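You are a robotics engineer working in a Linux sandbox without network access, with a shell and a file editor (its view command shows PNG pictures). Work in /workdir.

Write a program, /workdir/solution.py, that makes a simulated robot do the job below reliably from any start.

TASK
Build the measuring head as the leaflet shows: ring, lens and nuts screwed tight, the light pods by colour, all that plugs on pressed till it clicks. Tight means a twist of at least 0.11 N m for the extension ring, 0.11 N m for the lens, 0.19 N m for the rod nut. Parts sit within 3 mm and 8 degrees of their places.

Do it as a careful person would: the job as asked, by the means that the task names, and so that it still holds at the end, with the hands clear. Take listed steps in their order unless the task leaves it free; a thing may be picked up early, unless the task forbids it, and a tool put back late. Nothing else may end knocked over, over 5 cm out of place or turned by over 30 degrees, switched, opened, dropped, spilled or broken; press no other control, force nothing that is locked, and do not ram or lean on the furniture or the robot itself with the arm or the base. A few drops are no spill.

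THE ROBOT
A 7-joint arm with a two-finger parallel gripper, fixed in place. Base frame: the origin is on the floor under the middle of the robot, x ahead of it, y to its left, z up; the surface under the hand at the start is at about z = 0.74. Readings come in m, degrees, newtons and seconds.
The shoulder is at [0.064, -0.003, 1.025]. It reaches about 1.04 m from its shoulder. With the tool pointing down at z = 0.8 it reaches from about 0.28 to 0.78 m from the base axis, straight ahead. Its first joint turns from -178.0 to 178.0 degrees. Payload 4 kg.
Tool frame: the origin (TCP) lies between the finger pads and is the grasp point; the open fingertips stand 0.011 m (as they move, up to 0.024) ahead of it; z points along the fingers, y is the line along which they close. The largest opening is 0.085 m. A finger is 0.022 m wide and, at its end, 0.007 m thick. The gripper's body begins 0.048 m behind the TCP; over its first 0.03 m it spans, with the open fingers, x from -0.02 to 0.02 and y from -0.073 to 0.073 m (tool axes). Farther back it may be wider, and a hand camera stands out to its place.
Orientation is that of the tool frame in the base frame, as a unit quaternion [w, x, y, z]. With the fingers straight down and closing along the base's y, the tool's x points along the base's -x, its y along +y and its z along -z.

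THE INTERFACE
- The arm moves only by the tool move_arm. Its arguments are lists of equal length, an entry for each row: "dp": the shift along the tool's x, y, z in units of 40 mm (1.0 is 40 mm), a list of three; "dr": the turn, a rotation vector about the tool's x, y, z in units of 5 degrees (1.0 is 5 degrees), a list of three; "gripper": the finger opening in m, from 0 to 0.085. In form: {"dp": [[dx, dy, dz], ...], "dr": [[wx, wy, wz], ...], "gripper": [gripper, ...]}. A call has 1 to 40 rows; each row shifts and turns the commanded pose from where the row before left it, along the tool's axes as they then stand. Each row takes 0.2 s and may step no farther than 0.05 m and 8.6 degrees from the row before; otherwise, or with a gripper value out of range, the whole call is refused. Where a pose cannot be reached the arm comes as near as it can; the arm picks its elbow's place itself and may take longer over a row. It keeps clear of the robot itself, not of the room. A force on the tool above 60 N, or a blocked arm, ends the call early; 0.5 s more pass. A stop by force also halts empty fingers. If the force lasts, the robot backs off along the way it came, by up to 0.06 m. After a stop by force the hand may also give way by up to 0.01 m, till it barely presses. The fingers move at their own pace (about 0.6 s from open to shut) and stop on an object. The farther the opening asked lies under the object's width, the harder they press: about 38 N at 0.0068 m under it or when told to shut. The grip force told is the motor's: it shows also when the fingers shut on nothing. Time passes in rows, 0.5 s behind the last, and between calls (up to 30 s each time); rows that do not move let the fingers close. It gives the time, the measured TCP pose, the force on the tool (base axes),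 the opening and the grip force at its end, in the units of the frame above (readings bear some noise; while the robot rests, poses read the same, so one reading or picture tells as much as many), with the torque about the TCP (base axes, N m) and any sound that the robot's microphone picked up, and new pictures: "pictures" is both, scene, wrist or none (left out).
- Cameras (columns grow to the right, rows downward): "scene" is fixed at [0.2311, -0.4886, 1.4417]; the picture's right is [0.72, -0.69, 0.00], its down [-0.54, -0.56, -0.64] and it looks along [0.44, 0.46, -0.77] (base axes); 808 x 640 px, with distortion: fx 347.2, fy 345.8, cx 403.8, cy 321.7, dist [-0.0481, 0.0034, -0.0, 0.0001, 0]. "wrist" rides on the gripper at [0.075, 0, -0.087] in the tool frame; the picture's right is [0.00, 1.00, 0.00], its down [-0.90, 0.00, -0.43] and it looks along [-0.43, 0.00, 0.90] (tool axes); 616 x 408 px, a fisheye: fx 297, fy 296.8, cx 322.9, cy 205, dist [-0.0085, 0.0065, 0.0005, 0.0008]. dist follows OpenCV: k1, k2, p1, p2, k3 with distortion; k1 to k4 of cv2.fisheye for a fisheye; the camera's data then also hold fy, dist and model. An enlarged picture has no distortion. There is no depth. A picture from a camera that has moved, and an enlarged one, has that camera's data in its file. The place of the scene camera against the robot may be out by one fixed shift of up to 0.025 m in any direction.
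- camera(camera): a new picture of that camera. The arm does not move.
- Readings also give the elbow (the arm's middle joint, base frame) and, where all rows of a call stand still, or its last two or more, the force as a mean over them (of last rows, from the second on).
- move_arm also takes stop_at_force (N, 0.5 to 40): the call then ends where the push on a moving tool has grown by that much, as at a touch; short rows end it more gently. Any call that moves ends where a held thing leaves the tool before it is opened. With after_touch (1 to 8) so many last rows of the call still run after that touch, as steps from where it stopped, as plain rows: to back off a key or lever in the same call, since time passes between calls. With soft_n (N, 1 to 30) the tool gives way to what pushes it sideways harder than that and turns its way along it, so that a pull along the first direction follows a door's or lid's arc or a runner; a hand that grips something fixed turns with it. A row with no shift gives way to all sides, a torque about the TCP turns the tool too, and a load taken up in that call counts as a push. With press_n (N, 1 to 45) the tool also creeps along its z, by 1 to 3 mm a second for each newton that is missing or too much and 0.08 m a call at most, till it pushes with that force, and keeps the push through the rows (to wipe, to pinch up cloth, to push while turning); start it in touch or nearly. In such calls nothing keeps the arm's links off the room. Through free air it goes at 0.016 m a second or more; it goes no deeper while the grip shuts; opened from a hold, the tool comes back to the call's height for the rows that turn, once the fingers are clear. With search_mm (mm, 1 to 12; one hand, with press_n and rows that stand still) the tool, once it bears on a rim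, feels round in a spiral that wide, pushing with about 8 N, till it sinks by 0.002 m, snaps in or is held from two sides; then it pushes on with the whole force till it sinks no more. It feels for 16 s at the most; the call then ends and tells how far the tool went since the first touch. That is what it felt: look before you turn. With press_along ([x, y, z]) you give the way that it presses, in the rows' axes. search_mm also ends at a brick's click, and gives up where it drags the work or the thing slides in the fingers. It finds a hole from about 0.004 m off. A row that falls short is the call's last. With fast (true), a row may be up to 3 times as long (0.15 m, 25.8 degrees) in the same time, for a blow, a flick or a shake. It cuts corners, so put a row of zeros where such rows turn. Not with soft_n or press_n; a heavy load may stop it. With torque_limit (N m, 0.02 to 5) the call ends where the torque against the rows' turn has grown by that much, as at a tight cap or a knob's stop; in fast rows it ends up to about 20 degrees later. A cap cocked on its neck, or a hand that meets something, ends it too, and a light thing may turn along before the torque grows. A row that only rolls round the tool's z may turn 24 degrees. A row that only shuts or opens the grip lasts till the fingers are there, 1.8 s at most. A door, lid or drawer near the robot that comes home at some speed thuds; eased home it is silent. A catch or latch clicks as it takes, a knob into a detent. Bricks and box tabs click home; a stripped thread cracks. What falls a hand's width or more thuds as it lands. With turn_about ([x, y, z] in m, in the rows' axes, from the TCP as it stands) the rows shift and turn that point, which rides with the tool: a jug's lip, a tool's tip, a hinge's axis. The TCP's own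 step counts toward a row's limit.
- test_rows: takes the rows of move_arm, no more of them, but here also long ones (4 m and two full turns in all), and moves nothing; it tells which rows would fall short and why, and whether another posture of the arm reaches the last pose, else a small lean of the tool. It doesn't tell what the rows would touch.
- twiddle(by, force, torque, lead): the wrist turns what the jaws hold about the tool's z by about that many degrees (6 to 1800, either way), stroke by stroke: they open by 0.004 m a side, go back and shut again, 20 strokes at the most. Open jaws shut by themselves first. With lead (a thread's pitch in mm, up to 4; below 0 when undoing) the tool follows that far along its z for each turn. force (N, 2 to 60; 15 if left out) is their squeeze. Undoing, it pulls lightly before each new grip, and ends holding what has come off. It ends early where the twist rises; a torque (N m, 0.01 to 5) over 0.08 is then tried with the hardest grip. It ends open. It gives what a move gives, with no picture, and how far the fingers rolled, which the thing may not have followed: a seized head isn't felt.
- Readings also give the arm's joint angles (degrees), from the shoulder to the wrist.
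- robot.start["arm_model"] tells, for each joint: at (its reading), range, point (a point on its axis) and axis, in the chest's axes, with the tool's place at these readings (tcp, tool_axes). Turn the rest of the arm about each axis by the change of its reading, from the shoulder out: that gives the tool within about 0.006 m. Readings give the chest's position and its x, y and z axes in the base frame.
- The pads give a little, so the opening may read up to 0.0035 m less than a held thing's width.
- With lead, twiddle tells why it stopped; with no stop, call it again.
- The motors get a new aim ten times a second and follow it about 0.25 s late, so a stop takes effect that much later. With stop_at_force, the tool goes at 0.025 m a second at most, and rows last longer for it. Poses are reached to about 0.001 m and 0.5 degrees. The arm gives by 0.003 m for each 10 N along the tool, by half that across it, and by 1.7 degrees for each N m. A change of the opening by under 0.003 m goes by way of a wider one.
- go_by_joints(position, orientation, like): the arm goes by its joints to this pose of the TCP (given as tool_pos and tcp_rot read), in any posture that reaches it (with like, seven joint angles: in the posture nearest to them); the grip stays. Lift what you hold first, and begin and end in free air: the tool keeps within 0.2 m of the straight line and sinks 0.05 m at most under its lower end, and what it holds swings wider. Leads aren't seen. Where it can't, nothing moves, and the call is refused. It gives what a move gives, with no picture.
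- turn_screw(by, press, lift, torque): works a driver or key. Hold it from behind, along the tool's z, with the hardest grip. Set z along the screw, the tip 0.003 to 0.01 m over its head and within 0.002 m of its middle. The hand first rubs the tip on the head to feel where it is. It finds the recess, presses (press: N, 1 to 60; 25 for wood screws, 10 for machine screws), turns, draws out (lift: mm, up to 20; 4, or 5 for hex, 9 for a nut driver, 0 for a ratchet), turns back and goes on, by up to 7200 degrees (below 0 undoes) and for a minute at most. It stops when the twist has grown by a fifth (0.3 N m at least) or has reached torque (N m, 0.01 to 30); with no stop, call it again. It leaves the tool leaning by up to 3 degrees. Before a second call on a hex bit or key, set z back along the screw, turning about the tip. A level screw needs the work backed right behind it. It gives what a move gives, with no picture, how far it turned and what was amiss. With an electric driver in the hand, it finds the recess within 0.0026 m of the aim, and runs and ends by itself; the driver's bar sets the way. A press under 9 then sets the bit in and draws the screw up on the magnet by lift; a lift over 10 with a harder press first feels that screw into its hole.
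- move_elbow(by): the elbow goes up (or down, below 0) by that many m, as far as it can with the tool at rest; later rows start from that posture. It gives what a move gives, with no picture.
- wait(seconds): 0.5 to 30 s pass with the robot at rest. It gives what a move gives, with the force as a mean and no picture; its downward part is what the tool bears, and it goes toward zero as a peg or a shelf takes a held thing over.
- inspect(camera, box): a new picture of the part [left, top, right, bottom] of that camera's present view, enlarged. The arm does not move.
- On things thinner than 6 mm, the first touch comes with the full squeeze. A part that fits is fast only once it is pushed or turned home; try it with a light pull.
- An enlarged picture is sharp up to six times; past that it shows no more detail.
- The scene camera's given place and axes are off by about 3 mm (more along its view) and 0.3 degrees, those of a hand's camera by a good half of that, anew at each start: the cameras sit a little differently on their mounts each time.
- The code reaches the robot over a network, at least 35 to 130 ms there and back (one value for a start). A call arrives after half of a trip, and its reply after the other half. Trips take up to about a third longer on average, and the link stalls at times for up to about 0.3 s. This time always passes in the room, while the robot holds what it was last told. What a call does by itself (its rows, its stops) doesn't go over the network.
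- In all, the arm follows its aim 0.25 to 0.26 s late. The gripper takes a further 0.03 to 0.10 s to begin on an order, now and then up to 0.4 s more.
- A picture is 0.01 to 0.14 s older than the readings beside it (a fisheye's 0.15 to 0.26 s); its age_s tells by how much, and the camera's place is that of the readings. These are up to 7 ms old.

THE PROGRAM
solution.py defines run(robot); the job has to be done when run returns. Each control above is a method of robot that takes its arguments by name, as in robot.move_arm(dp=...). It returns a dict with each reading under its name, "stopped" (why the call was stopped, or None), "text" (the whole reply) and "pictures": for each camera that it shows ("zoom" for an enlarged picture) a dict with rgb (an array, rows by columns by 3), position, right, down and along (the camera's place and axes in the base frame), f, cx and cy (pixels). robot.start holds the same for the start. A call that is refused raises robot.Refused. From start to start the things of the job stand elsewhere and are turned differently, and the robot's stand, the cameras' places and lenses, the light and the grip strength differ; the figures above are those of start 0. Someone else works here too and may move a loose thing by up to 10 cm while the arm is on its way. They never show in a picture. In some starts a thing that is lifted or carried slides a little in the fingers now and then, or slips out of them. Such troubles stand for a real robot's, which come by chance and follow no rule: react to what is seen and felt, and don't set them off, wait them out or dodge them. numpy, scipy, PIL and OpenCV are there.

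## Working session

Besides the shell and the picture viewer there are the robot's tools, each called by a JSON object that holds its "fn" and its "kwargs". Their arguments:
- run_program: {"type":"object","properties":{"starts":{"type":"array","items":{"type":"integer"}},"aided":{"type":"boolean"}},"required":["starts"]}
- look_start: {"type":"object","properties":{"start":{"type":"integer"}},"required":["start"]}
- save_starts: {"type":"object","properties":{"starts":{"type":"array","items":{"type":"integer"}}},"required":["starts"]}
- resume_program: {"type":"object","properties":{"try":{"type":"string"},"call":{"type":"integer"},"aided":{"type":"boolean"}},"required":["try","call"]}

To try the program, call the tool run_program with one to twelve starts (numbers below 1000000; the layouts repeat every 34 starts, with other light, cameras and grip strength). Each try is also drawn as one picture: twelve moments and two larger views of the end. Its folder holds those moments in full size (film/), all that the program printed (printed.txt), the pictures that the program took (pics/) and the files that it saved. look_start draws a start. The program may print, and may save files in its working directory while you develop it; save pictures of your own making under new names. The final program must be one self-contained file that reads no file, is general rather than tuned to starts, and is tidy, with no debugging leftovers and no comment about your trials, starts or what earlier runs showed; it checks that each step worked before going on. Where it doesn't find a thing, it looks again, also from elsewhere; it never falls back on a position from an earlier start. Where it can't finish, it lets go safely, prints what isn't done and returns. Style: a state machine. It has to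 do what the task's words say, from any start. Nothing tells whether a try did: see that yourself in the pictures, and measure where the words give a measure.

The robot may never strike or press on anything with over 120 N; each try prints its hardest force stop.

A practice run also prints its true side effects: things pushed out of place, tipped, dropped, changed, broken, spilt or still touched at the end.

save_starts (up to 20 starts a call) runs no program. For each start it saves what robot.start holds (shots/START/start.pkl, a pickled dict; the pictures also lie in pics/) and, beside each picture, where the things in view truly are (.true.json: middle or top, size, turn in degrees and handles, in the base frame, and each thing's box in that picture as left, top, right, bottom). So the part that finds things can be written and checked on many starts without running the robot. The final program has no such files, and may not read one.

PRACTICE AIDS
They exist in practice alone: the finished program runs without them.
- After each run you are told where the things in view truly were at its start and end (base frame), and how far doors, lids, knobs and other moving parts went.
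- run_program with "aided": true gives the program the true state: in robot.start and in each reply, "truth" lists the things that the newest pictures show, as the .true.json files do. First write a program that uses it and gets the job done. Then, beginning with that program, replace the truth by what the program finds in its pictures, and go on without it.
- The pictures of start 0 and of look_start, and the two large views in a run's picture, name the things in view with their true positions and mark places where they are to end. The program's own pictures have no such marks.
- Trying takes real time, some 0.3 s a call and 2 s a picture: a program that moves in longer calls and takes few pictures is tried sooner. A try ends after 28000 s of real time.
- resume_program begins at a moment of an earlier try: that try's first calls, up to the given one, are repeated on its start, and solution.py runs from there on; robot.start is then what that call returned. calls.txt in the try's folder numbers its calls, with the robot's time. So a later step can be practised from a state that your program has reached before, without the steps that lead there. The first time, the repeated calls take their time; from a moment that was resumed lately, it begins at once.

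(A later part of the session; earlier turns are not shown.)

{"fn": "run_program", "kwargs": {"starts": [68,70,93,89], "aided": true}}

```text
start 68: the program ran to its end; ended at 1147 s after 421 calls; force stops 0; side effects: none; picture: runs/020_start68/film.png
truly, at the start (base frame, m): spacer tube middle [0.521, 0.317, 0.785], turned -86.0 degrees; spacer tube middle [0.524, 0.271, 0.785], turned -86.0 degrees; light bridge middle [0.576, -0.453, 0.748], turned -166.0 degrees; camera middle [0.33, 0.151, 0.755], turned -12.0 degrees; extension ring middle [0.398, 0.178, 0.748], turned -105.0 degrees; lens middle [0.439, 0.249, 0.758], turned 175.0 degrees; filter middle [0.603, 0.329, 0.745], turned 21.0 degrees; line laser middle [0.345, 0.248, 0.761], turned 81.0 degrees; line laser middle [0.339, 0.203, 0.761], turned -81.0 degrees; light driver middle [0.449, 0.105, 0.749], turned -130.0 degrees; rod nut middle [0.574, -0.183, 0.747], turned 161.0 degrees; rod nut middle [0.595, -0.251, 0.747], turned -102.0 degrees; light pod middle [0.549, -0.267, 0.747], turned -11.0 degrees; light pod middle [0.376, -0.15, 0.747], turned 65.0 degrees; light pod middle [0.455, -0.327, 0.747], turned -91.0 degrees; light pod middle [0.515, -0.197, 0.747], turned -108.0 degrees
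truly, at the end (base frame, m): spacer tube middle [0.498, -0.131, 0.787], turned -131.0 degrees; spacer tube middle [0.498, 0.034, 0.787], turned -116.0 degrees; light bridge middle [0.491, -0.048, 0.83], turned -90.0 degrees; camera middle [0.49, -0.048, 0.767], turned -90.0 degrees; extension ring middle [0.49, -0.048, 0.786], turned -134.0 degrees; lens middle [0.49, -0.048, 0.809], turned 146.0 degrees; filter middle [0.49, -0.048, 0.827], turned -11.0 degrees; line laser middle [0.444, -0.1, 0.773], turned 36.0 degrees; line laser middle [0.444, 0.004, 0.773], turned -110.0 degrees; light driver middle [0.444, -0.048, 0.761], turned -89.0 degrees; rod nut middle [0.498, 0.034, 0.839], turned 148.0 degrees; rod nut middle [0.498, -0.13, 0.839], turned -91.0 degrees; light pod middle [0.474, -0.015, 0.84], turned 8.0 degrees; light pod middle [0.474, -0.081, 0.84], turned 82.0 degrees; light pod middle [0.508, -0.081, 0.84], turned -31.0 degrees; light pod middle [0.508, -0.015, 0.84], turned -90.0 degrees
The measuring head is built.

start 70: the program ran to its end; ended at 458 s after 174 calls; force stops 0; side effects: none; picture: runs/020_start70/film.png
truly, at the start (base frame, m): spacer tube middle [0.616, 0.175, 0.785], turned -102.0 degrees; spacer tube middle [0.606, 0.13, 0.785], turned -102.0 degrees; light bridge middle [0.672, -0.535, 0.748], turned 102.0 degrees; camera middle [0.301, 0.0, 0.755], turned 54.0 degrees; extension ring middle [0.371, -0.09, 0.748], turned 135.0 degrees; lens middle [0.503, 0.091, 0.758], turned -9.0 degrees; filter middle [0.575, -0.129, 0.745], turned 162.0 degrees; line laser middle [0.482, 0.018, 0.761], turned 178.0 degrees; line laser middle [0.392, -0.206, 0.761], turned -52.0 degrees; light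 driver middle [0.475, -0.019, 0.749], turned 168.0 degrees; rod nut middle [0.401, -0.269, 0.747], turned -114.0 degrees; rod nut middle [0.519, -0.393, 0.747], turned -28.0 degrees; light pod middle [0.355, -0.473, 0.747], turned 109.0 degrees; light pod middle [0.352, -0.36, 0.747], turned -112.0 degrees; light pod middle [0.498, -0.451, 0.747], turned 11.0 degrees; light pod middle [0.582, -0.291, 0.747], turned 28.0 degrees
truly, at the end (base frame, m): spacer tube middle [0.616, 0.175, 0.785], turned -102.0 degrees; spacer tube middle [0.606, 0.13, 0.785], turned -102.0 degrees; light bridge middle [0.672, -0.535, 0.748], turned 102.0 degrees; camera middle [0.49, -0.198, 0.767], turned 90.0 degrees; extension ring middle [0.49, -0.198, 0.786], turned 121.0 degrees; lens middle [0.49, -0.198, 0.809], turned -60.0 degrees; filter middle [0.49, -0.198, 0.827], turned 147.0 degrees; line laser middle [0.482, 0.018, 0.761], turned 178.0 degrees; line laser middle [0.392, -0.206, 0.761], turned -52.0 degrees; light driver middle [0.49, 0.121, 0.749], turned 106.0 degrees; rod nut middle [0.401, -0.269, 0.747], turned -114.0 degrees; rod nut middle [0.519, -0.393, 0.747], turned -28.0 degrees; light pod middle [0.355, -0.473, 0.747], turned 109.0 degrees; light pod middle [0.352, -0.36, 0.747], turned -112.0 degrees; light pod middle [0.498, -0.451, 0.747], turned 11.0 degrees; light pod middle [0.582, -0.291, 0.747], turned 28.0 degrees
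Not done: driver, laser, laser, tube, tube, bridge, nut, nut, white pod, blue pod, green pod, red pod

start 93: the program ran to its end; ended at 1220 s after 466 calls; force stops 0; side effects: none; picture: runs/020_start93/film.png
truly, at the start (base frame, m): spacer tube middle [0.292, 0.613, 0.785], turned -17.0 degrees; spacer tube middle [0.336, 0.6, 0.785], turned -17.0 degrees; light bridge middle [0.819, 0.286, 0.748], turned 134.0 degrees; camera middle [0.424, 0.24, 0.755], turned 42.0 degrees; extension ring middle [0.322, 0.442, 0.748], turned -20.0 degrees; lens middle [0.21, 0.626, 0.758], turned 176.0 degrees; filter middle [0.245, 0.674, 0.745], turned 55.0 degrees; line laser middle [0.293, 0.739, 0.761], turned -126.0 degrees; line laser middle [0.367, 0.365, 0.761], turned 86.0 degrees; light driver middle [0.208, 0.432, 0.749], turned -137.0 degrees; rod nut middle [0.696, 0.284, 0.747], turned -168.0 degrees; rod nut middle [0.765, 0.197, 0.747], turned -169.0 degrees; light pod middle [0.557, 0.095, 0.747], turned -161.0 degrees; light pod middle [0.605, 0.257, 0.747], turned -120.0 degrees; light pod middle [0.742, 0.109, 0.747], turned 76.0 degrees; light pod middle [0.594, 0.118, 0.747], turned 3.0 degrees
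truly, at the end (base frame, m): spacer tube middle [0.586, 0.331, 0.787], turned -63.0 degrees; spacer tube middle [0.469, 0.447, 0.787], turned -32.0 degrees; light bridge middle [0.522, 0.383, 0.83], turned -45.0 degrees; camera middle [0.522, 0.383, 0.767], turned 45.0 degrees; extension ring middle [0.522, 0.383, 0.786], turned -35.0 degrees; lens middle [0.522, 0.383, 0.809], turned 147.0 degrees; filter middle [0.522, 0.383, 0.827], turned 25.0 degrees; line laser middle [0.526, 0.314, 0.773], turned -121.0 degrees; line laser middle [0.452, 0.388, 0.773], turned 85.0 degrees; light driver middle [0.489, 0.351, 0.761], turned 135.0 degrees; rod nut middle [0.469, 0.447, 0.839], turned -168.0 degrees; rod nut middle [0.585, 0.331, 0.839], turned -171.0 degrees; light pod middle [0.486, 0.395, 0.84], turned -130.0 degrees; light pod middle [0.533, 0.348, 0.84], turned 179.0 degrees; light pod middle [0.557, 0.372, 0.84], turned 119.0 degrees; light pod middle [0.51, 0.419, 0.84], turned 17.0 degrees
The measuring head is built.

start 89: the program ran to its end; ended at 1217 s after 464 calls; force stops 0; side effects: none; picture: runs/020_start89/film.png
truly, at the start (base frame, m): spacer tube middle [0.404, 0.586, 0.785], turned -46.0 degrees; spacer tube middle [0.436, 0.553, 0.785], turned -46.0 degrees; light bridge middle [0.836, 0.297, 0.748], turned -38.0 degrees; camera middle [0.207, 0.499, 0.755], turned -24.0 degrees; extension ring middle [0.401, 0.385, 0.748], turned 30.0 degrees; lens middle [0.247, 0.394, 0.758], turned 98.0 degrees; filter middle [0.576, 0.47, 0.745], turned -141.0 degrees; line laser middle [0.538, 0.577, 0.761], turned -155.0 degrees; line laser middle [0.691, 0.224, 0.747], turned -143.0 degrees; light driver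 middle [0.351, 0.483, 0.749], turned -162.0 degrees; rod nut middle [0.557, 0.153, 0.747], turned 51.0 degrees; rod nut middle [0.8, 0.173, 0.747], turned 7.0 degrees; light pod middle [0.63, 0.121, 0.747], turned -89.0 degrees; light pod middle [0.734, 0.241, 0.747], turned -51.0 degrees; light pod middle [0.646, -0.045, 0.747], turned -49.0 degrees; light pod middle [0.666, 0.005, 0.747], turned 42.0 degrees
truly, at the end (base frame, m): spacer tube middle [0.541, 0.376, 0.787], turned -61.0 degrees; light bridge middle [0.592, 0.313, 0.83], turned -45.0 degrees; camera middle [0.592, 0.313, 0.767], turned -45.0 degrees; lens middle [0.592, 0.313, 0.809], turned 70.0 degrees; filter middle [0.592, 0.313, 0.827], turned -156.0 degrees; line laser middle [0.597, 0.243, 0.773], turned -140.0 degrees; line laser middle [0.523, 0.317, 0.773], turned 3.0 degrees; light driver middle [0.56, 0.28, 0.761], turned 135.0 degrees; rod nut middle [0.54, 0.376, 0.839], turned 56.0 degrees; rod nut middle [0.656, 0.26, 0.839], turned -39.0 degrees; light pod middle [0.557, 0.324, 0.84], turned -74.0 degrees; light pod middle [0.603, 0.278, 0.84], turned 28.0 degrees; light pod middle [0.627, 0.302, 0.84], turned -18.0 degrees; light pod middle [0.581, 0.349, 0.84], turned 57.0 degrees; peg board middle [0.452, 0.536, 0.749], turned -46.0 degrees; leaflet middle [0.796, 0.556, 0.873], turned -46.0 degrees
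The measuring head is built.
```

```bash
cd /workdir; cp -r src src_v1; cut -c1-330 runs/020_start70/log.txt
```

```text
    0 c0    SURVEY  e0
   20 c19       find_plate pic12 0.65
   20 c19       find_leaflet pic12 0.45
   20 c19   TAKE_STOCK  e0
   54 c28       calibrate pic18 (array([ 489.84, -198.2 ,  740.  ]), np.float64(-89.99), 0.87, array([ 0.34, -2.36, -1.37,  0.02, -0.04, -0.04]))
   54 c28       find_rack pic18 0.42
   54 c28       pic18 new [('bridge', [336.0, 181.0, 0.0], 0, 0.64), ('camera', [-198.0, -189.0, 0.0], 0, 0.58), ('lens', [-289.0, 12.0, 0.0], 0, 0.56), ('filter', [-69.0, 85.0, 0.0], 0, 0.79), ('driver', [-178.0, -15.0, 0.0], 0, 0.61), ('nut', [72.0, -90.0, 0.0], 0, 0.7), ('nut', [195.0, 29.0, 0.0], 0, 0.64), ('ring', [-110.0, 
   78 c30   GRASP camera stand r242 az-0 z770 roll-35 tilt10 e1
   81 c32       measure_resting pic20 camera moved [-0.84  0.46] share 0.76 TRUE-EST [ 0.7 -0.5  0. ] tilt 0 yaw 54.0
   88 c36       move_arm {} off [ -64.5 -105.8   80. ] F [-0.4, -1.4, -0.4] w 0.0 29.0 {'stopped': 'stopped in row 8: the held thing left the tool; the commanded pose is now the measured one', 'stopped in row 8': 'the held thing left the tool; the commanded pose is now the measured one'}
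   88 c36     STOPPED in carry stopped in row 8: the held thing left the tool; the commanded pose is now the measured one [426.   96.4 849.8] [12.4, 30.6, -0.7, 106.8, -2.0, 51.6, -9.2]
   88 c36   RECOVER  e1
   90 c37   CHOOSE  e2
   90 c37   SEARCH  e2
   94 c39       pic21 new [('camera', [-219.0, -153.0, 0.0], 0, 0.54)] gone [] missing []
   94 c39   CHOOSE  e2
   94 c39   APPROACH  e2
   97 c41   GRASP camera stand r278 az4 z770 roll-31 tilt10 e3
  101 c44       measure_resting pic23 camera moved [-0.33  0.1 ] share 0.72 TRUE-EST [0.5 0.2 0. ] tilt 0 yaw 64.0
  106 c47   CARRY  e3
  110 c50       measure_held pic24 middle [ 0.76  0.3  15.59] change [-0.2   0.3   0.22] turn [ 0.06 -0.32  0.08] share 0.76 TRUE-EST [-0.1  0.2  0.3] tilt 0 yaw 120.0
  110 c51   SET_DOWN camera roll5 tilt10 j[24, 41, -3, 85, 3, 64, 2] e3
  116 c53       move_arm {'press_n': 4.0} off [ 0.7 -0.   0. ] F [-0.32, -0.19, 2.28] w 35.7 39.7 
  117 c54       move_arm {'press_n': 1.5} off [ 0.7 -0.   0.1] F [-0.09, -0.04, 1.45] w 35.7 39.8 
  120 c57   CHOOSE  e3
  120 c57   APPROACH  e3
  122 c59   GRASP camera mount r477 az25 z769 roll5 tilt0 e4
  126 c62       measure_resting pic28 camera moved [-0.36 -0.23] share 0.75 TRUE-EST [0.3 0.4 0. ] tilt 0 yaw 120.0
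  130 c64   CARRY  e4
  136 c67       measure_held pic29 middle [-0.63  0.25 14.37] change [-0.22  0.25  0.18] turn [-0.05 -0.23  0.08] share 0.82 TRUE-EST [ 0.2  0.3 -0.1] tilt 0 yaw 90.0
  136 c68   INSERT camera roll25 tilt0 j[-22, 35, 4, 97, -4, 48, 28] e4
  147 c76       move_arm {'press_n': 9.336} off [-0.2 -0.2  0.1] F [-0.8, 0.4, 4.52] w 35.8 39.3 {'heard': 'snap'}
  148 c77       move_arm {'press_n': 1.5} off [-0.2 -0.1  0.1] F [-0.09, -0.07, 1.79] w 35.8 39.3 
  149 c78   CHECK  e4
  151 c80       measure_seated pic31 off [ 0.04  0.27 -0.18] share 0.75 TRUE-EST [0.2 0.2 0. ] tilt 0 yaw 90.0
  154 c82   GRASP ring mount r325 az-16 z770 roll1 tilt0 e1
  157 c84       measure_resting pic33 ring moved [-1.33  0.62] share 0.66 TRUE-EST [0.3 0.1 0. ] tilt 0 yaw 135.0
  170 c95       measure_held pic34 middle [ 0.02  0.31 22.06] change [ 0.34  0.31 -0.23] turn [ 0.01  0.26 -0.  ] share 0.81 TRUE-EST [ 0.   0.6 -0.7] tilt 0 yaw 120.0
  170 c96   INSERT ring roll-5 tilt0 j[-17, 34, 12, 97, -9, 50, 3] e1
  178 c101      move_arm {'press_n': 5.0} off [-0.1 -0.   2.8] F [-0.9, 0.34, 3.23] w 32.2 39.8 
  242 c102      twiddle {'by': 1800, 'force': 15, 'torque': 0.2, 'lead': 1.0} off [ 0.  -0.3  0.4] F [-0.25, -0.26, -0.07] w 48.0 0.1 {'fingers rolled': 920.0, 'strokes': 6}
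  268 c103      twiddle {'by': 1800, 'force': 15, 'torque': 0.2, 'lead': 1.0} off [0.3 0.2 0.2] F [0.05, 0.05, -0.03] w 48.0 0.1 {'stopped': 'the twist at the wrist rose to the torque asked for', 'fingers rolled': 144.0, 'strokes': 3}
  270 c105      measure_seated pic36 off [ 0.19 -0.25  0.51] share 0.73 TRUE-EST [0.2 0.2 0. ] tilt 0 yaw 122.0
  276 c107      FORGET pic37 lens 0.0
  276 c107      pic37 new [('lens', [-320.0, -33.0, 0.0], 0, 0.49)] gone [] missing []
  278 c109  GRASP lens mount r411 az17 z775 roll-2 tilt0 e2
  282 c112      measure_resting pic39 lens moved [ 0.16 -0.77] share 0.76 TRUE-EST [ 0.3  0.3 -0.5] tilt 0 yaw -15.0
  286 c115  CARRY  e2
  291 c118      measure_held pic40 middle [ 0.23  0.17 15.8 ] change [-0.24  0.17 -0.3 ] turn [-0.04  0.29  0.  ] share 0.66 TRUE-EST [-0.4  0.2 -0. ] tilt 1 yaw -60.0
  291 c119  INSERT lens roll-5 tilt0 j[-18, 34, 11, 98, -8, 49, 2] e2
  301 c127      move_arm {'press_n': 5.0} off [0.  0.1 3. ] F [-1.27, 0.19, 3.31] w 31.5 39.3 
  301 c127  SCREW  e2
  364 c128      twiddle {'by': 1800, 'force': 15, 'torque': 0.2, 'lead': 1.0} off [ 0.  -0.1  2.6] F [-0.2, -0.14, -0.35] w 47.2 0.0 {'fingers rolled': 920.0, 'strokes': 6}
  390 c129      twiddle {'by': 1800, 'force': 15, 'torque': 0.2, 'lead': 1.0} off [0.9 0.3 2.9] F [0.22, -0.11, -0.11] w 46.4 0.0 {'stopped': 'the twist at the wrist rose to the torque asked for', 'fingers rolled': 143.0, 'strokes': 3}
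  390 c129  CHECK  e2
  392 c131      measure_seated pic42 off [ 0.4  -0.26  0.61] share 0.73 TRUE-EST [0.2 0.2 0.5] tilt 0 yaw -60.0
  397 c133  GRASP filter mount r530 az-14 z766 roll-1 tilt0 e1
  401 c135      measure_resting pic44 filter moved [ 0.3  -0.15] share 0.88 TRUE-EST [ 0.3  0.7 -0.5] tilt 0 yaw 162.0
  407 c140      measure_held pic45 middle [-0.13  0.3  20.73] change [ 0.34  0.3  -0.57] turn [ 0.   -0.03 -0.  ] share 0.91 TRUE-EST [-0.7  0.8 -0.4] tilt 1 yaw 147.0
  407 c141  INSERT filter roll-5 tilt0 j[-18, 32, 10, 96, -6, 53, 1] e1
  417 c149      move_arm {'press_n': 9.575999999999999} off [ 0.3 -0.1  0.9] F [-1.46, 0.3, 5.71] w 32.0 39.7 {'heard': 'snap'}
  418 c150      move_arm {'press_n': 1.5} off [0.3 0.  1. ] F [-0.06, -0.26, 3.22] w 32.0 40.0 
  421 c153      measure_seated pic47 off [-0.1   0.06  0.76] share 0.79 TRUE-EST [0.2 0.2 0.5] tilt 0 yaw 147.0
  425 c155  GRASP driver mount r417 az-3 z765 roll81 tilt0 e1
  429 c158      measure_resting pic49 driver moved [-1.89  0.46] share 0.64 TRUE-EST [0.1 0.9 0. ] tilt 0 yaw 168.0
  439 c164      measure_held pic50 middle [ 0.5   0.24 15.44] change [ 0.27  0.24 -0.26] turn [-0.09  0.44 -0.05] share 0.60 TRUE-EST [ 0.6 -0.2 -0.5] tilt 1 yaw 90.0
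  439 c165  INSERT driver roll28 tilt0 j[-26, 29, 2, 104, 0, 47, 28] e1
  443 c166  REFUSED move_arm 0.0 is not a number from 1 to 45
  443 c166  GIVE_UP  e1
  452 c169      move_arm {} off [ 45.9 319.6   0.2] F [-0.6, 0.1, 0.4] w 32.4 39.9 {'stopped': "stopped in row 4: the force on the tool changed by as much as was asked; the commanded pose now lies on the row's line, as far along as the tool got", 'stopped in row 4': "the force on the tool changed by as much as was asked; the com
  454 c170      move_arm {'press_n': 3.0} off [ 46.  319.6   0.2] F [-0.68, -0.05, 2.86] w 32.4 39.9 
  455 c171      move_arm {'press_n': 1.5} off [ 46.  319.6   0.2] F [-0.18, 0.01, 1.44] w 32.4 40.0 
  458 c173  END real 880 s cpu 51 pics 51
```

```bash
cd /workdir; sed -n 155,174p runs/020_start70/calls.txt | cut -c1-420; ls runs/020_start70/pics | tail -5
```

```text
155 425.1 s inspect
156 426.1 s move_arm
157 429.4 s move_arm
158 429.4 s inspect
159 430.7 s move_arm
160 432.2 s move_arm
161 433.7 s move_arm
162 435.3 s move_arm
163 438.9 s move_arm
164 439.1 s inspect
165 439.4 s inspect
166 443.4 s move_arm
167 445.1 s move_arm
168 448.6 s move_arm
169 452.3 s move_arm
170 454.1 s move_arm
171 455.3 s move_arm
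172 456.3 s move_arm
173 458.0 s move_arm
185_zoom.png
192_zoom.json
192_zoom.png
193_zoom.json
193_zoom.png
```

```bash
cd /workdir; cat > lg.sh <<'E'
# compact log view
sed -e 's/np.float64//g' -e "s/'stopped in row [0-9]*': .*//" -e 's/  */ /g' -e "s/'by': 1800, 'force': 15, //" -e 's/move_arm //' -e 's/the twist at the wrist rose to the torque asked for/TIGHT/' -e "s/'press_n': /p/" "$1" | grep -v -E "CHOOSE|APPROACH|CARRY|CHECK|SCREW|p1.5" | cut -c1-${2:-190}
E
sh lg.sh runs/020_start93/log.txt
```

```text
 0 c0 SURVEY e0
 16 c19 find_plate pic12 0.66
 16 c19 find_leaflet pic12 0.51
 16 c19 TAKE_STOCK e0
 47 c28 calibrate pic18 (array([521.75, 382.94, 740. ]), (-44.81), 0.85, array([-0.2 , -0.25, 0.45, 0.09, -0.05, -0.02]))
 47 c28 find_rack pic18 0.51
 47 c28 pic18 new [('bridge', [278.0, 138.0, 0.0], 0, 0.67), ('camera', [33.0, -171.0, 0.0], 0, 0.63), ('lens', [-392.0, -48.0, 0.0], 0, 0.68), ('filter', [-402.0, 10.0, 0.0], 0, 0.64), ('dr
 69 c30 GRASP camera mount r436 az33 z769 roll8 tilt0 e1
 72 c33 measure_resting pic20 camera moved [ 0.47 -0.42] share 0.76 TRUE-EST [-0.6 0.5 0. ] tilt 0 yaw 42.0
 80 c38 measure_held pic21 middle [-0.95 0.29 13.66] change [-0.21 0.29 0.06] turn [ 0.03 -0.35 0.04] share 0.78 TRUE-EST [-0. -0.1 -0.1] tilt 0 yaw 45.0
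 80 c39 INSERT camera roll5 tilt0 j[56, 52, 35, 68, -29, 68, 24] e1
 90 c46 {p8.352} off [ 0. -0.2 -0.3] F [-1.5, -1.22, 3.38] w 36.1 34.7 {'heard': 'snap'}
 94 c50 measure_seated pic23 off [-0.14 -0.2 -0.21] share 0.74 TRUE-EST [0.3 0.1 0. ] tilt 0 yaw 45.0
 98 c52 GRASP ring mount r514 az59 z770 roll1 tilt0 e1
 102 c55 measure_resting pic25 ring moved [-0.1 -0.43] share 0.81 TRUE-EST [-0.1 0.8 0. ] tilt 0 yaw -20.0
 114 c65 measure_held pic26 middle [ 0.78 0.38 22.55] change [ 0.59 0.38 -0.15] turn [-0.05 0.34 0. ] share 0.79 TRUE-EST [-0.3 0.6 -0.5] tilt 0 yaw -35.0
 114 c66 INSERT ring roll5 tilt0 j[56, 51, 34, 68, -28, 68, 23] e1
 124 c74 {p5.0} off [0.3 0.3 3. ] F [-0.39, -1.01, 3.45] w 31.6 34.7 
 188 c75 twiddle {'torque': 0.2, 'lead': 1.0} off [ 0.3 0.4 -0.1] F [-0.21, 0.05, -0.22] w 47.3 0.0 {'fingers rolled': 920.0, 'strokes': 6}
 214 c76 twiddle {'torque': 0.2, 'lead': 1.0} off [ 0.8 -0.2 -0.3] F [-0.09, 0.09, 0.06] w 47.3 0.0 {'stopped': 'TIGHT', 'fingers rolled': 135.0, 'strokes': 3}
 216 c78 measure_seated pic28 off [ 0.03 -0.06 0.4 ] share 0.82 TRUE-EST [0.3 0.1 0. ] tilt 0 yaw -35.0
 223 c80 GRASP lens mount r644 az77 z775 roll-1 tilt0 e1
 226 c82 measure_resting pic30 lens moved [ 0.06 -0.28] share 0.86 TRUE-EST [ 0.3 0.2 -0.5] tilt 0 yaw 176.0
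 236 c88 measure_held pic31 middle [-0.3 0.27 19.14] change [-0.05 0.27 2.85] turn [ 0.07 0.25 -0.01] share 0.66 TRUE-EST [-0. 1.1 0.5] tilt 0 yaw 146.0
 236 c89 INSERT lens roll6 tilt0 j[35, 49, -9, 67, 8, 64, 1] e1
 241 c91 {p5.0} off [-0.2 -0.3 1.9] F [-1.28, -1.05, 3.16] w 31.2 34.5 
 304 c92 twiddle {'torque': 0.2, 'lead': 1.0} off [-0.2 -0.4 0.6] F [0.06, 0.04, 0.13] w 47.0 0.1 {'fingers rolled': 910.0, 'strokes': 6}
 330 c93 twiddle {'torque': 0.2, 'lead': 1.0} off [-0.1 -0.2 0.5] F [0.11, 0.35, 0.08] w 46.3 0.1 {'stopped': 'TIGHT', 'fingers rolled': 143.0, 'strokes': 3}
 332 c95 measure_seated pic33 off [-0.07 -0.12 0.46] share 0.82 TRUE-EST [0.3 0.1 0.5] tilt 0 yaw 147.0
 338 c97 GRASP filter mount r699 az75 z766 roll1 tilt0 e1
 343 c100 measure_resting pic35 filter moved [ 0.27 -0.72] share 0.82 TRUE-EST [ 0.1 0.4 -0.5] tilt 0 yaw 55.0
 352 c106 measure_held pic36 middle [-0.04 0.41 20.33] change [ 0.37 0.41 -0.57] turn [-0.02 0.01 -0.01] share 0.93 TRUE-EST [-0.5 0.7 -0.2] tilt 0 yaw 25.0
 352 c107 INSERT filter roll6 tilt0 j[36, 48, -7, 65, 6, 67, 2] e1
 356 c109 {p8.255999999999998} off [0.6 0.4 0.9] F [-0.14, -0.45, 3.88] w 31.7 35.4 {'heard': 'snap'}
 360 c113 measure_seated pic38 off [-0.28 0.23 0.53] share 0.89 TRUE-EST [0.3 0.1 0.5] tilt 0 yaw 25.0
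 364 c115 GRASP driver mount r457 az71 z765 roll63 tilt0 e1
 368 c117 measure_resting pic40 driver moved [-0.22 -0.09] share 0.75 TRUE-EST [-0.5 0.3 0. ] tilt 0 yaw -137.0
 378 c123 measure_held pic41 middle [ 0.17 0.33 16.41] change [ 0.54 0.33 -0.29] turn [-0.03 0.48 0.02] share 0.58 TRUE-EST [ 0.7 0.9 -0.7] tilt 0 yaw 135.0
 378 c124 INSERT driver roll6 tilt0 j[35, 43, -7, 78, 6, 60, 2] e1
 389 c131 {p8.304} off [-0.3 -0.1 0.3] F [-1.01, -0.83, 3.9] w 43.7 34.8 {'heard': 'snap'}
 393 c135 measure_seated pic43 off [0.14 0.11 1.01] share 0.70 TRUE-EST [-0.3 0.7 0. ] tilt 0 yaw 135.0
 395 c137 GRASP laser mount r476 az50 z782 roll-5 tilt0 e1
 399 c140 measure_resting pic45 laser moved [ 0.07 -0.05] share 0.72 TRUE-EST [0. 0.7 0. ] tilt 0 yaw 86.0
 408 c147 measure_held pic46 middle [ 0.62 0.41 21.79] change [ 0. 0.41 -0.21] turn [0.4 0.84 0.01] share 0.64 TRUE-EST [0.1 1. 0.8] tilt 1 yaw 85.0
 408 c148 INSERT laser roll0 tilt0 j[40, 43, -8, 79, 6, 59, -4] e1
 414 c151 {p8.328000000000001} off [-0.2 -0.4 -0.6] F [-0.14, -0.7, 0.22] w 13.9 34.8 {'heard': 'snap'}
 418 c155 measure_seated pic48 off [-0.09 -0.09 0.1 ] share 0.80 TRUE-EST [-0.4 1. 0. ] tilt 0 yaw 85.0
 423 c158 GRASP laser stand r772 az72 z785 roll3 tilt15 e1
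 427 c161 measure_resting pic50 laser moved [ 0.14 -0.26] share 0.79 TRUE-EST [-0.5 0.1 0. ] tilt 0 yaw -126.0
 436 c167 measure_held pic51 middle [-2.97 0.32 24.35] change [-0.48 0.32 -0.03] turn [0.34 0.4 0.09] share 0.83 TRUE-EST [-0.1 -0.1 0.4] tilt 0 yaw -91.0
 436 c168 SET_DOWN laser roll30 tilt15 j[44, 32, -28, 109, 13, 31, 23] e1
 442 c170 {p4.0} off [ 1.2 -1. -0.1] F [-0.14, -0.85, 2.49] w 13.5 34.7 
 448 c176 GRASP laser mount r480 az70 z782 roll5 tilt0 e2
 451 c178 measure_resting pic55 laser moved [0.34 0.22] share 0.75 TRUE-EST [-0.5 0.6 0. ] tilt 0 yaw -91.0
 459 c183 measure_held pic56 middle [-0.28 0.38 21.97] change [-0.19 0.38 0.27] turn [ 0.43 0.57 -0. ] share 0.66 TRUE-EST [0.3 1.1 0.4] tilt 1 yaw -120.0
 459 c184 INSERT laser roll11 tilt0 j[30, 44, -7, 75, 5, 61, 8] e2
 469 c191 {p8.328000000000001} off [-0.1 -0.4 0.7] F [-0.9, -0.55, 1.74] w 14.2 35.0 
 471 c192 {p14.574} off [-0.3 -0.6 -0.1] F [-3.95, -3.02, 12.26] w 14.2 34.9 {'heard': 'snap'}
 475 c196 measure_seated pic58 off [ 0.07 -0.2 0.75] share 0.81 TRUE-EST [-0.2 0.3 0. ] tilt 0 yaw -121.0
 479 c198 GRASP tube mount r660 az65 z823 roll-5 tilt0 e1
 482 c201 measure_resting pic60 tube moved [-0.03 0.14] share 0.79 TRUE-EST [0.3 0.5 0. ] tilt 0 yaw -17.0
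 491 c207 measure_held pic61 middle [ 0.53 0.27 39.43] change [0.07 0.27 0.03] turn [0.2 0.41 0. ] share 0.88 TRUE-EST [-0.6 0.1 0.4] tilt 0 yaw -32.0
 491 c208 INSERT tube roll-2 tilt0 j[44, 46, -7, 58, 5, 77, -5] e1
 504 c217 {p4.0} off [0.1 0.7 0.1] F [-0.65, -0.77, 3.08] w 15.7 35.3 
 508 c221 measure_seated pic63 off [-0.11 -0.43 -0.66] share 0.71 TRUE-EST [-0.2 0.6 0. ] tilt 0 yaw -32.0
 511 c223 GRASP tube mount r656 az69 z823 roll6 tilt0 e1
 514 c225 measure_resting pic65 tube moved [-0.3 0.02] share 0.88 TRUE-EST [ 0.2 -0.4 0. ] tilt 0 yaw -17.0
 522 c230 measure_held pic66 middle [-1.13 0.32 38.62] change [-0.34 0.32 -0.08] turn [ 0.18 -0.22 -0.01] share 0.87 TRUE-EST [-0.4 0.6 0.2] tilt 0 yaw -62.0
 522 c231 INSERT tube roll-2 tilt0 j[30, 48, -4, 53, 4, 79, -3] e1
 532 c236 {p4.0} off [ 0.6 -0.3 0.2] F [-2.08, -0.39, 3.14] w 15.8 34.6 
 536 c240 measure_seated pic68 off [-0.12 0.2 -0.68] share 0.65 TRUE-EST [0.4 0.2 0. ] tilt 0 yaw -63.0
 542 c242 GRASP nut stand r732 az16 z769 roll-0 tilt10 e1
 546 c244 measure_resting pic70 nut moved [-0.59 -0.19] share 0.79 TRUE-EST [ 0.1 0.9 -0.2] tilt 0 yaw -169.0
 557 c253 measure_held pic71 middle [-4.57 0.26 20.83] change [-0.31 0.26 -0.3 ] turn [ 0.02 -0.4 -0.02] share 0.75 TRUE-EST [0.1 0.4 0.3] tilt 1 yaw -164.0
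 557 c254 SET_DOWN nut roll-1 tilt10 j[19, 31, -3, 107, 4, 32, -4] e1
 563 c256 {p4.0} off [-0. 0.6 0. ] F [-0.4, 0.06, 2.38] w 26.4 34.8 
 571 c262 GRASP nut stand r697 az24 z768 roll6 tilt0 e2
 575 c264 measure_resting pic75 nut moved [ 0.02 -0.35] share 0.77 TRUE-EST [-0.1 0.2 -0.2] tilt 0 yaw -168.0
 585 c271 measure_held pic76 middle [-0.21 0.25 20.15] change [-0.14 0.25 -0.21] turn [ 0.02 -0.07 -0. ] share 0.79 TRUE-EST [0.6 0.7 0.5] tilt 1 yaw -158.0
 585 c272 SET_DOWN nut roll7 tilt0 j[27, 33, -8, 102, 7, 46, 1] e2
 591 c274 {p4.0} off [-0.7 -0.8 -0.3] F [-0.56, -0.12, 2.65] w 25.1 35.3 
 599 c280 DRAG bridge drag r810 az21 z769 roll0 tilt20 e3
 615 c287 FORGET pic81 bridge 0.28
 615 c287 SEARCH e4
 621 c289 pic82 new [('bridge', [246.0, 50.0, 0.0], 0, 0.68)] gone [] missing []
 625 c291 GRASP bridge mount r716 az20 z763 roll-65 tilt10 e5
 629 c293 measure_resting pic84 bridge moved [-0.1 -0.27] share 0.80 TRUE-EST [-0. 0.4 0. ] tilt 0 yaw 135.0
 641 c298 measure_held pic85 middle [-3.94 0.12 13.49] change [-0.53 0.12 -0.02] turn [-0.13 -0.01 0.18] share 0.86 TRUE-EST [-0.1 -0.3 0.7] tilt 0 yaw -45.0
 641 c299 INSERT bridge roll95 tilt10 j[22, 52, -30, 62, 14, 71, 89] e5
 652 c308 {p4.0} off [ 0.1 0.1 -0.3] F [-0.2, -0.3, 1.21] w 58.1 34.8 
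 656 c312 measure_seated pic87 off [-0.11 -0.26 -0.72] share 0.78 TRUE-EST [-0.7 0.1 0. ] tilt 2 yaw -45.0
 660 c314 GRASP nut mount r447 az33 z768 roll-2 tilt0 e1
 664 c316 measure_resting pic89 nut moved [-0.07 -0.06] share 0.79 TRUE-EST [ 0.4 0.6 -0.2] tilt 0 yaw -157.0
 671 c321 measure_held pic90 middle [-0.44 0.14 20.9 ] change [-0.38 0.14 -0.25] turn [-0.07 -0.09 -0. ] share 0.74 TRUE-EST [0. 0.8 0.7] tilt 2 yaw -143.0
 671 c322 INSERT nut roll-2 tilt0 j[46, 48, -4, 62, 3, 70, -4] e1
 675 c324 {p5.0} off [-0.1 0. 7.6] F [-0.8, -1.34, 3.91] w 25.5 34.7 
 737 c325 twiddle {'torque': 0.28, 'lead': 1.15} off [0.2 0.4 4. ] F [-0.16, -0.05, -0.01] w 38.3 0.0 {'fingers rolled': 900.0, 'strokes': 6}
 808 c326 twiddle {'torque': 0.28, 'lead': 1.15} off [-0.1 0.3 2.1] F [0.08, -0.02, 0.0] w 38.3 0.0 {'fingers rolled': 900.0, 'strokes': 6}
 857 c327 twiddle {'torque': 0.28, 'lead': 1.15} off [-0.3 0.1 1.2] F [0.0, -0.04, -0.23] w 38.3 0.0 {'stopped': 'TIGHT', 'fingers rolled': 372.0, 'strokes': 5}
 858 c329 measure_seated pic92 off [-0.06 -0.1 0.06] share 0.89 TRUE-EST [-0.2 0.6 -0.2] tilt 0 yaw -168.0
 862 c331 GRASP nut mount r480 az21 z768 roll-6 tilt0 e1
 866 c333 measure_resting pic94 nut moved [-0.58 -0.42] share 0.65 TRUE-EST [ 0.8 1. -0.2] tilt 0 yaw -164.0
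 874 c339 measure_held pic95 middle [ 0.25 0.21 20.12] change [ 0.11 0.21 -0.13] turn [-0.02 -0.1 0. ] share 0.74 TRUE-EST [ 0.3 0.8 -0.1] tilt 1 yaw -149.0
 874 c340 INSERT nut roll-2 tilt0 j[30, 50, -6, 58, 5, 72, -5] e1
 885 c349 {p5.0} off [-0.2 0. 7.4] F [-0.76, -0.99, 3.63] w 25.8 34.8 
 946 c350 twiddle {'torque': 0.28, 'lead': 1.15} off [-0.3 0.1 5.6] F [0.07, 0.19, -0.64] w 38.7 0.2 {'fingers rolled': 900.0, 'strokes': 6}
 1017 c351 twiddle {'torque': 0.28, 'lead': 1.15} off [ 0.4 -0.1 2.8] F [-0.01, -0.19, 0.09] w 39.3 0.2 {'fingers rolled': 900.0, 'strokes': 6}
 1066 c352 twiddle {'torque': 0.28, 'lead': 1.15} off [ 0.4 -0.1 2.3] F [-0.18, -0.08, 0.0] w 38.4 0.0 {'stopped': 'TIGHT', 'fingers rolled': 373.0, 'strokes': 5}
 1067 c354 measure_seated pic97 off [0.28 0.2 0.2 ] share 0.91 TRUE-EST [-0.6 0.2 -0.2] tilt 0 yaw -171.0
 1067 c354 READ_RINGS e0
 1072 c356 measure_resting pic98 bridge moved [0.06 0.25] share 0.84 TRUE-EST [ 0.2 -0.2 0. ] tilt 0 yaw -45.0
 1072 c356 pod_steps pic98 [('white pod', array([-33., 17.])), ('blue pod', array([33., 17.])), ('green pod', array([ 33., -17.])), ('red pod', array([-33., -17.]))]
 1077 c358 GRASP white pod mount r546 az12 z767 roll3 tilt0 e1
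 1081 c360 measure_resting pic100 white pod moved [0.41 0.12] share 0.78 TRUE-EST [ 0.2 0.8 -0.6] tilt 0 yaw 3.0
 1089 c366 measure_held pic101 middle [ 2.05 0.27 15.76] change [ 2.74 0.27 -4.3 ] turn [-0.01 -8.51 0.02] share 0.65 TRUE-EST [-2.2 -0.9 -3.4] tilt 0 yaw 18.0
 1092 c369 measure_held pic103 middle [ 2.08 0.32 15.78] change [0.03 0.05 0.02] turn [-0.01 -0.03 0. ] share 0.59 TRUE-EST [-1.2 -1.1 -4.3] tilt 8 yaw 47.0
 1092 c370 SET_DOWN white pod roll2 tilt8 j[48, 32, -13, 104, 11, 37, -7] e2
 1099 c372 {p4.0} off [ 0.8 -0.7 5.3] F [-0.32, -0.91, 4.3] w 17.6 35.1 
 1105 c378 GRASP white pod mount r486 az57 z767 roll3 tilt0 e3
 1109 c380 measure_resting pic107 white pod moved [-0.38 0. ] share 0.79 TRUE-EST [-0.1 0.1 -0.6] tilt 0 yaw 48.0
 1117 c386 measure_held pic108 middle [-0.43 0.31 19.66] change [ 0.15 0.31 -0.28] turn [-0.01 -0.02 -0.01] share 0.57 TRUE-EST [ 0.6 0.1 -0.2] tilt 0 yaw 18.0
 1117 c387 INSERT white pod roll-13 tilt0 j[40, 49, -5, 60, 4, 71, -15] e3
 1127 c396 {p8.4} off [0.7 0.5 5.9] F [-1.79, -1.79, 6.3] w 17.7 34.3 
 1129 c397 {p14.7} off [-0.1 -0.3 -0.9] F [-4.0, -3.7, 11.86] w 17.7 34.8 {'heard': 'snap'}
 1133 c401 measure_seated pic110 off [-0.13 0.19 0.32] share 0.80 TRUE-EST [-0.5 0.5 0.4] tilt 0 yaw 17.0
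 1137 c403 GRASP blue pod mount r691 az9 z767 roll6 tilt0 e1
 1141 c405 measure_resting pic112 blue pod moved [-0.08 -0.02] share 0.81 TRUE-EST [ 0. 0.4 -0.6] tilt 0 yaw 76.0
 1152 c411 measure_held pic113 middle [-0.57 0.25 18.42] change [-0.62 0.25 -0.83] turn [-0.03 -0.03 0. ] share 0.76 TRUE-EST [0.5 0.8 0.7] tilt 2 yaw 119.0
 1152 c412 INSERT blue pod roll23 tilt0 j[31, 51, -14, 58, 11, 72, 17] e1
 1155 c414 {p8.255999999999998} off [-0.6 -1.1 -0.7] F [-0.75, -1.63, 2.7] w 18.0 34.2 {'heard': 'snap'}
 1159 c418 measure_seated pic115 off [0.08 0.34 1.08] share 0.90 TRUE-EST [-0.2 0.1 0.4] tilt 0 yaw 119.0
 1162 c420 GRASP green pod mount r603 az25 z767 roll65 tilt0 e1
 1166 c422 measure_resting pic117 green pod moved [ 0.18 -0.62] share 0.87 TRUE-EST [-0.2 0.2 -0.6] tilt 0 yaw -120.0
 1173 c427 measure_held pic118 middle [-0.12 0.39 19.54] change [ 0.12 0.39 -0.4 ] turn [ 0.01 -0.01 -0. ] share 0.66 TRUE-EST [-0.5 0.7 0.1] tilt 1 yaw 179.0
 1173 c428 INSERT green pod roll-6 tilt0 j[33, 45, -7, 68, 5, 67, -9] e1
 1183 c436 {p8.255999999999998} off [ 0.4 -0.5 5.2] F [-1.51, -1.16, 5.51] w 18.1 35.4 
 1184 c437 {p14.447999999999997} off [-0.4 -0.4 0.1] F [-5.74, -3.42, 11.81] w 18.1 34.7 {'heard': 'snap'}
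 1188 c441 measure_seated pic120 off [0.01 0.29 1.17] share 0.88 TRUE-EST [-0.1 0.2 0.4] tilt 0 yaw 179.0
 1191 c443 GRASP red pod mount r506 az11 z767 roll4 tilt0 e1
 1195 c445 measure_resting pic122 red pod moved [-0.27 0.25] share 0.81 TRUE-EST [ 0.2 0. -0.6] tilt 0 yaw -161.0
 1205 c452 measure_held pic123 middle [-0.24 0.36 19.48] change [-0.3 0.36 -0.87] turn [-0.11 -0.21 0. ] share 0.67 TRUE-EST [ 0.1 0.5 -0.8] tilt 0 yaw -130.0
 1205 c453 INSERT red pod roll2 tilt0 j[38, 45, -10, 70, 8, 66, -3] e1
 1214 c461 {p8.304} off [ 0.1 -0.2 0.3] F [-0.78, -0.79, 3.42] w 18.0 34.6 {'heard': 'snap'}
 1218 c465 measure_seated pic125 off [-0.01 0.41 0.72] share 0.85 TRUE-EST [-0.4 0.5 0.4] tilt 0 yaw -130.0
 1218 c465 FINISH e0
 1220 c466 END real 2347 s cpu 77 pics 125
```

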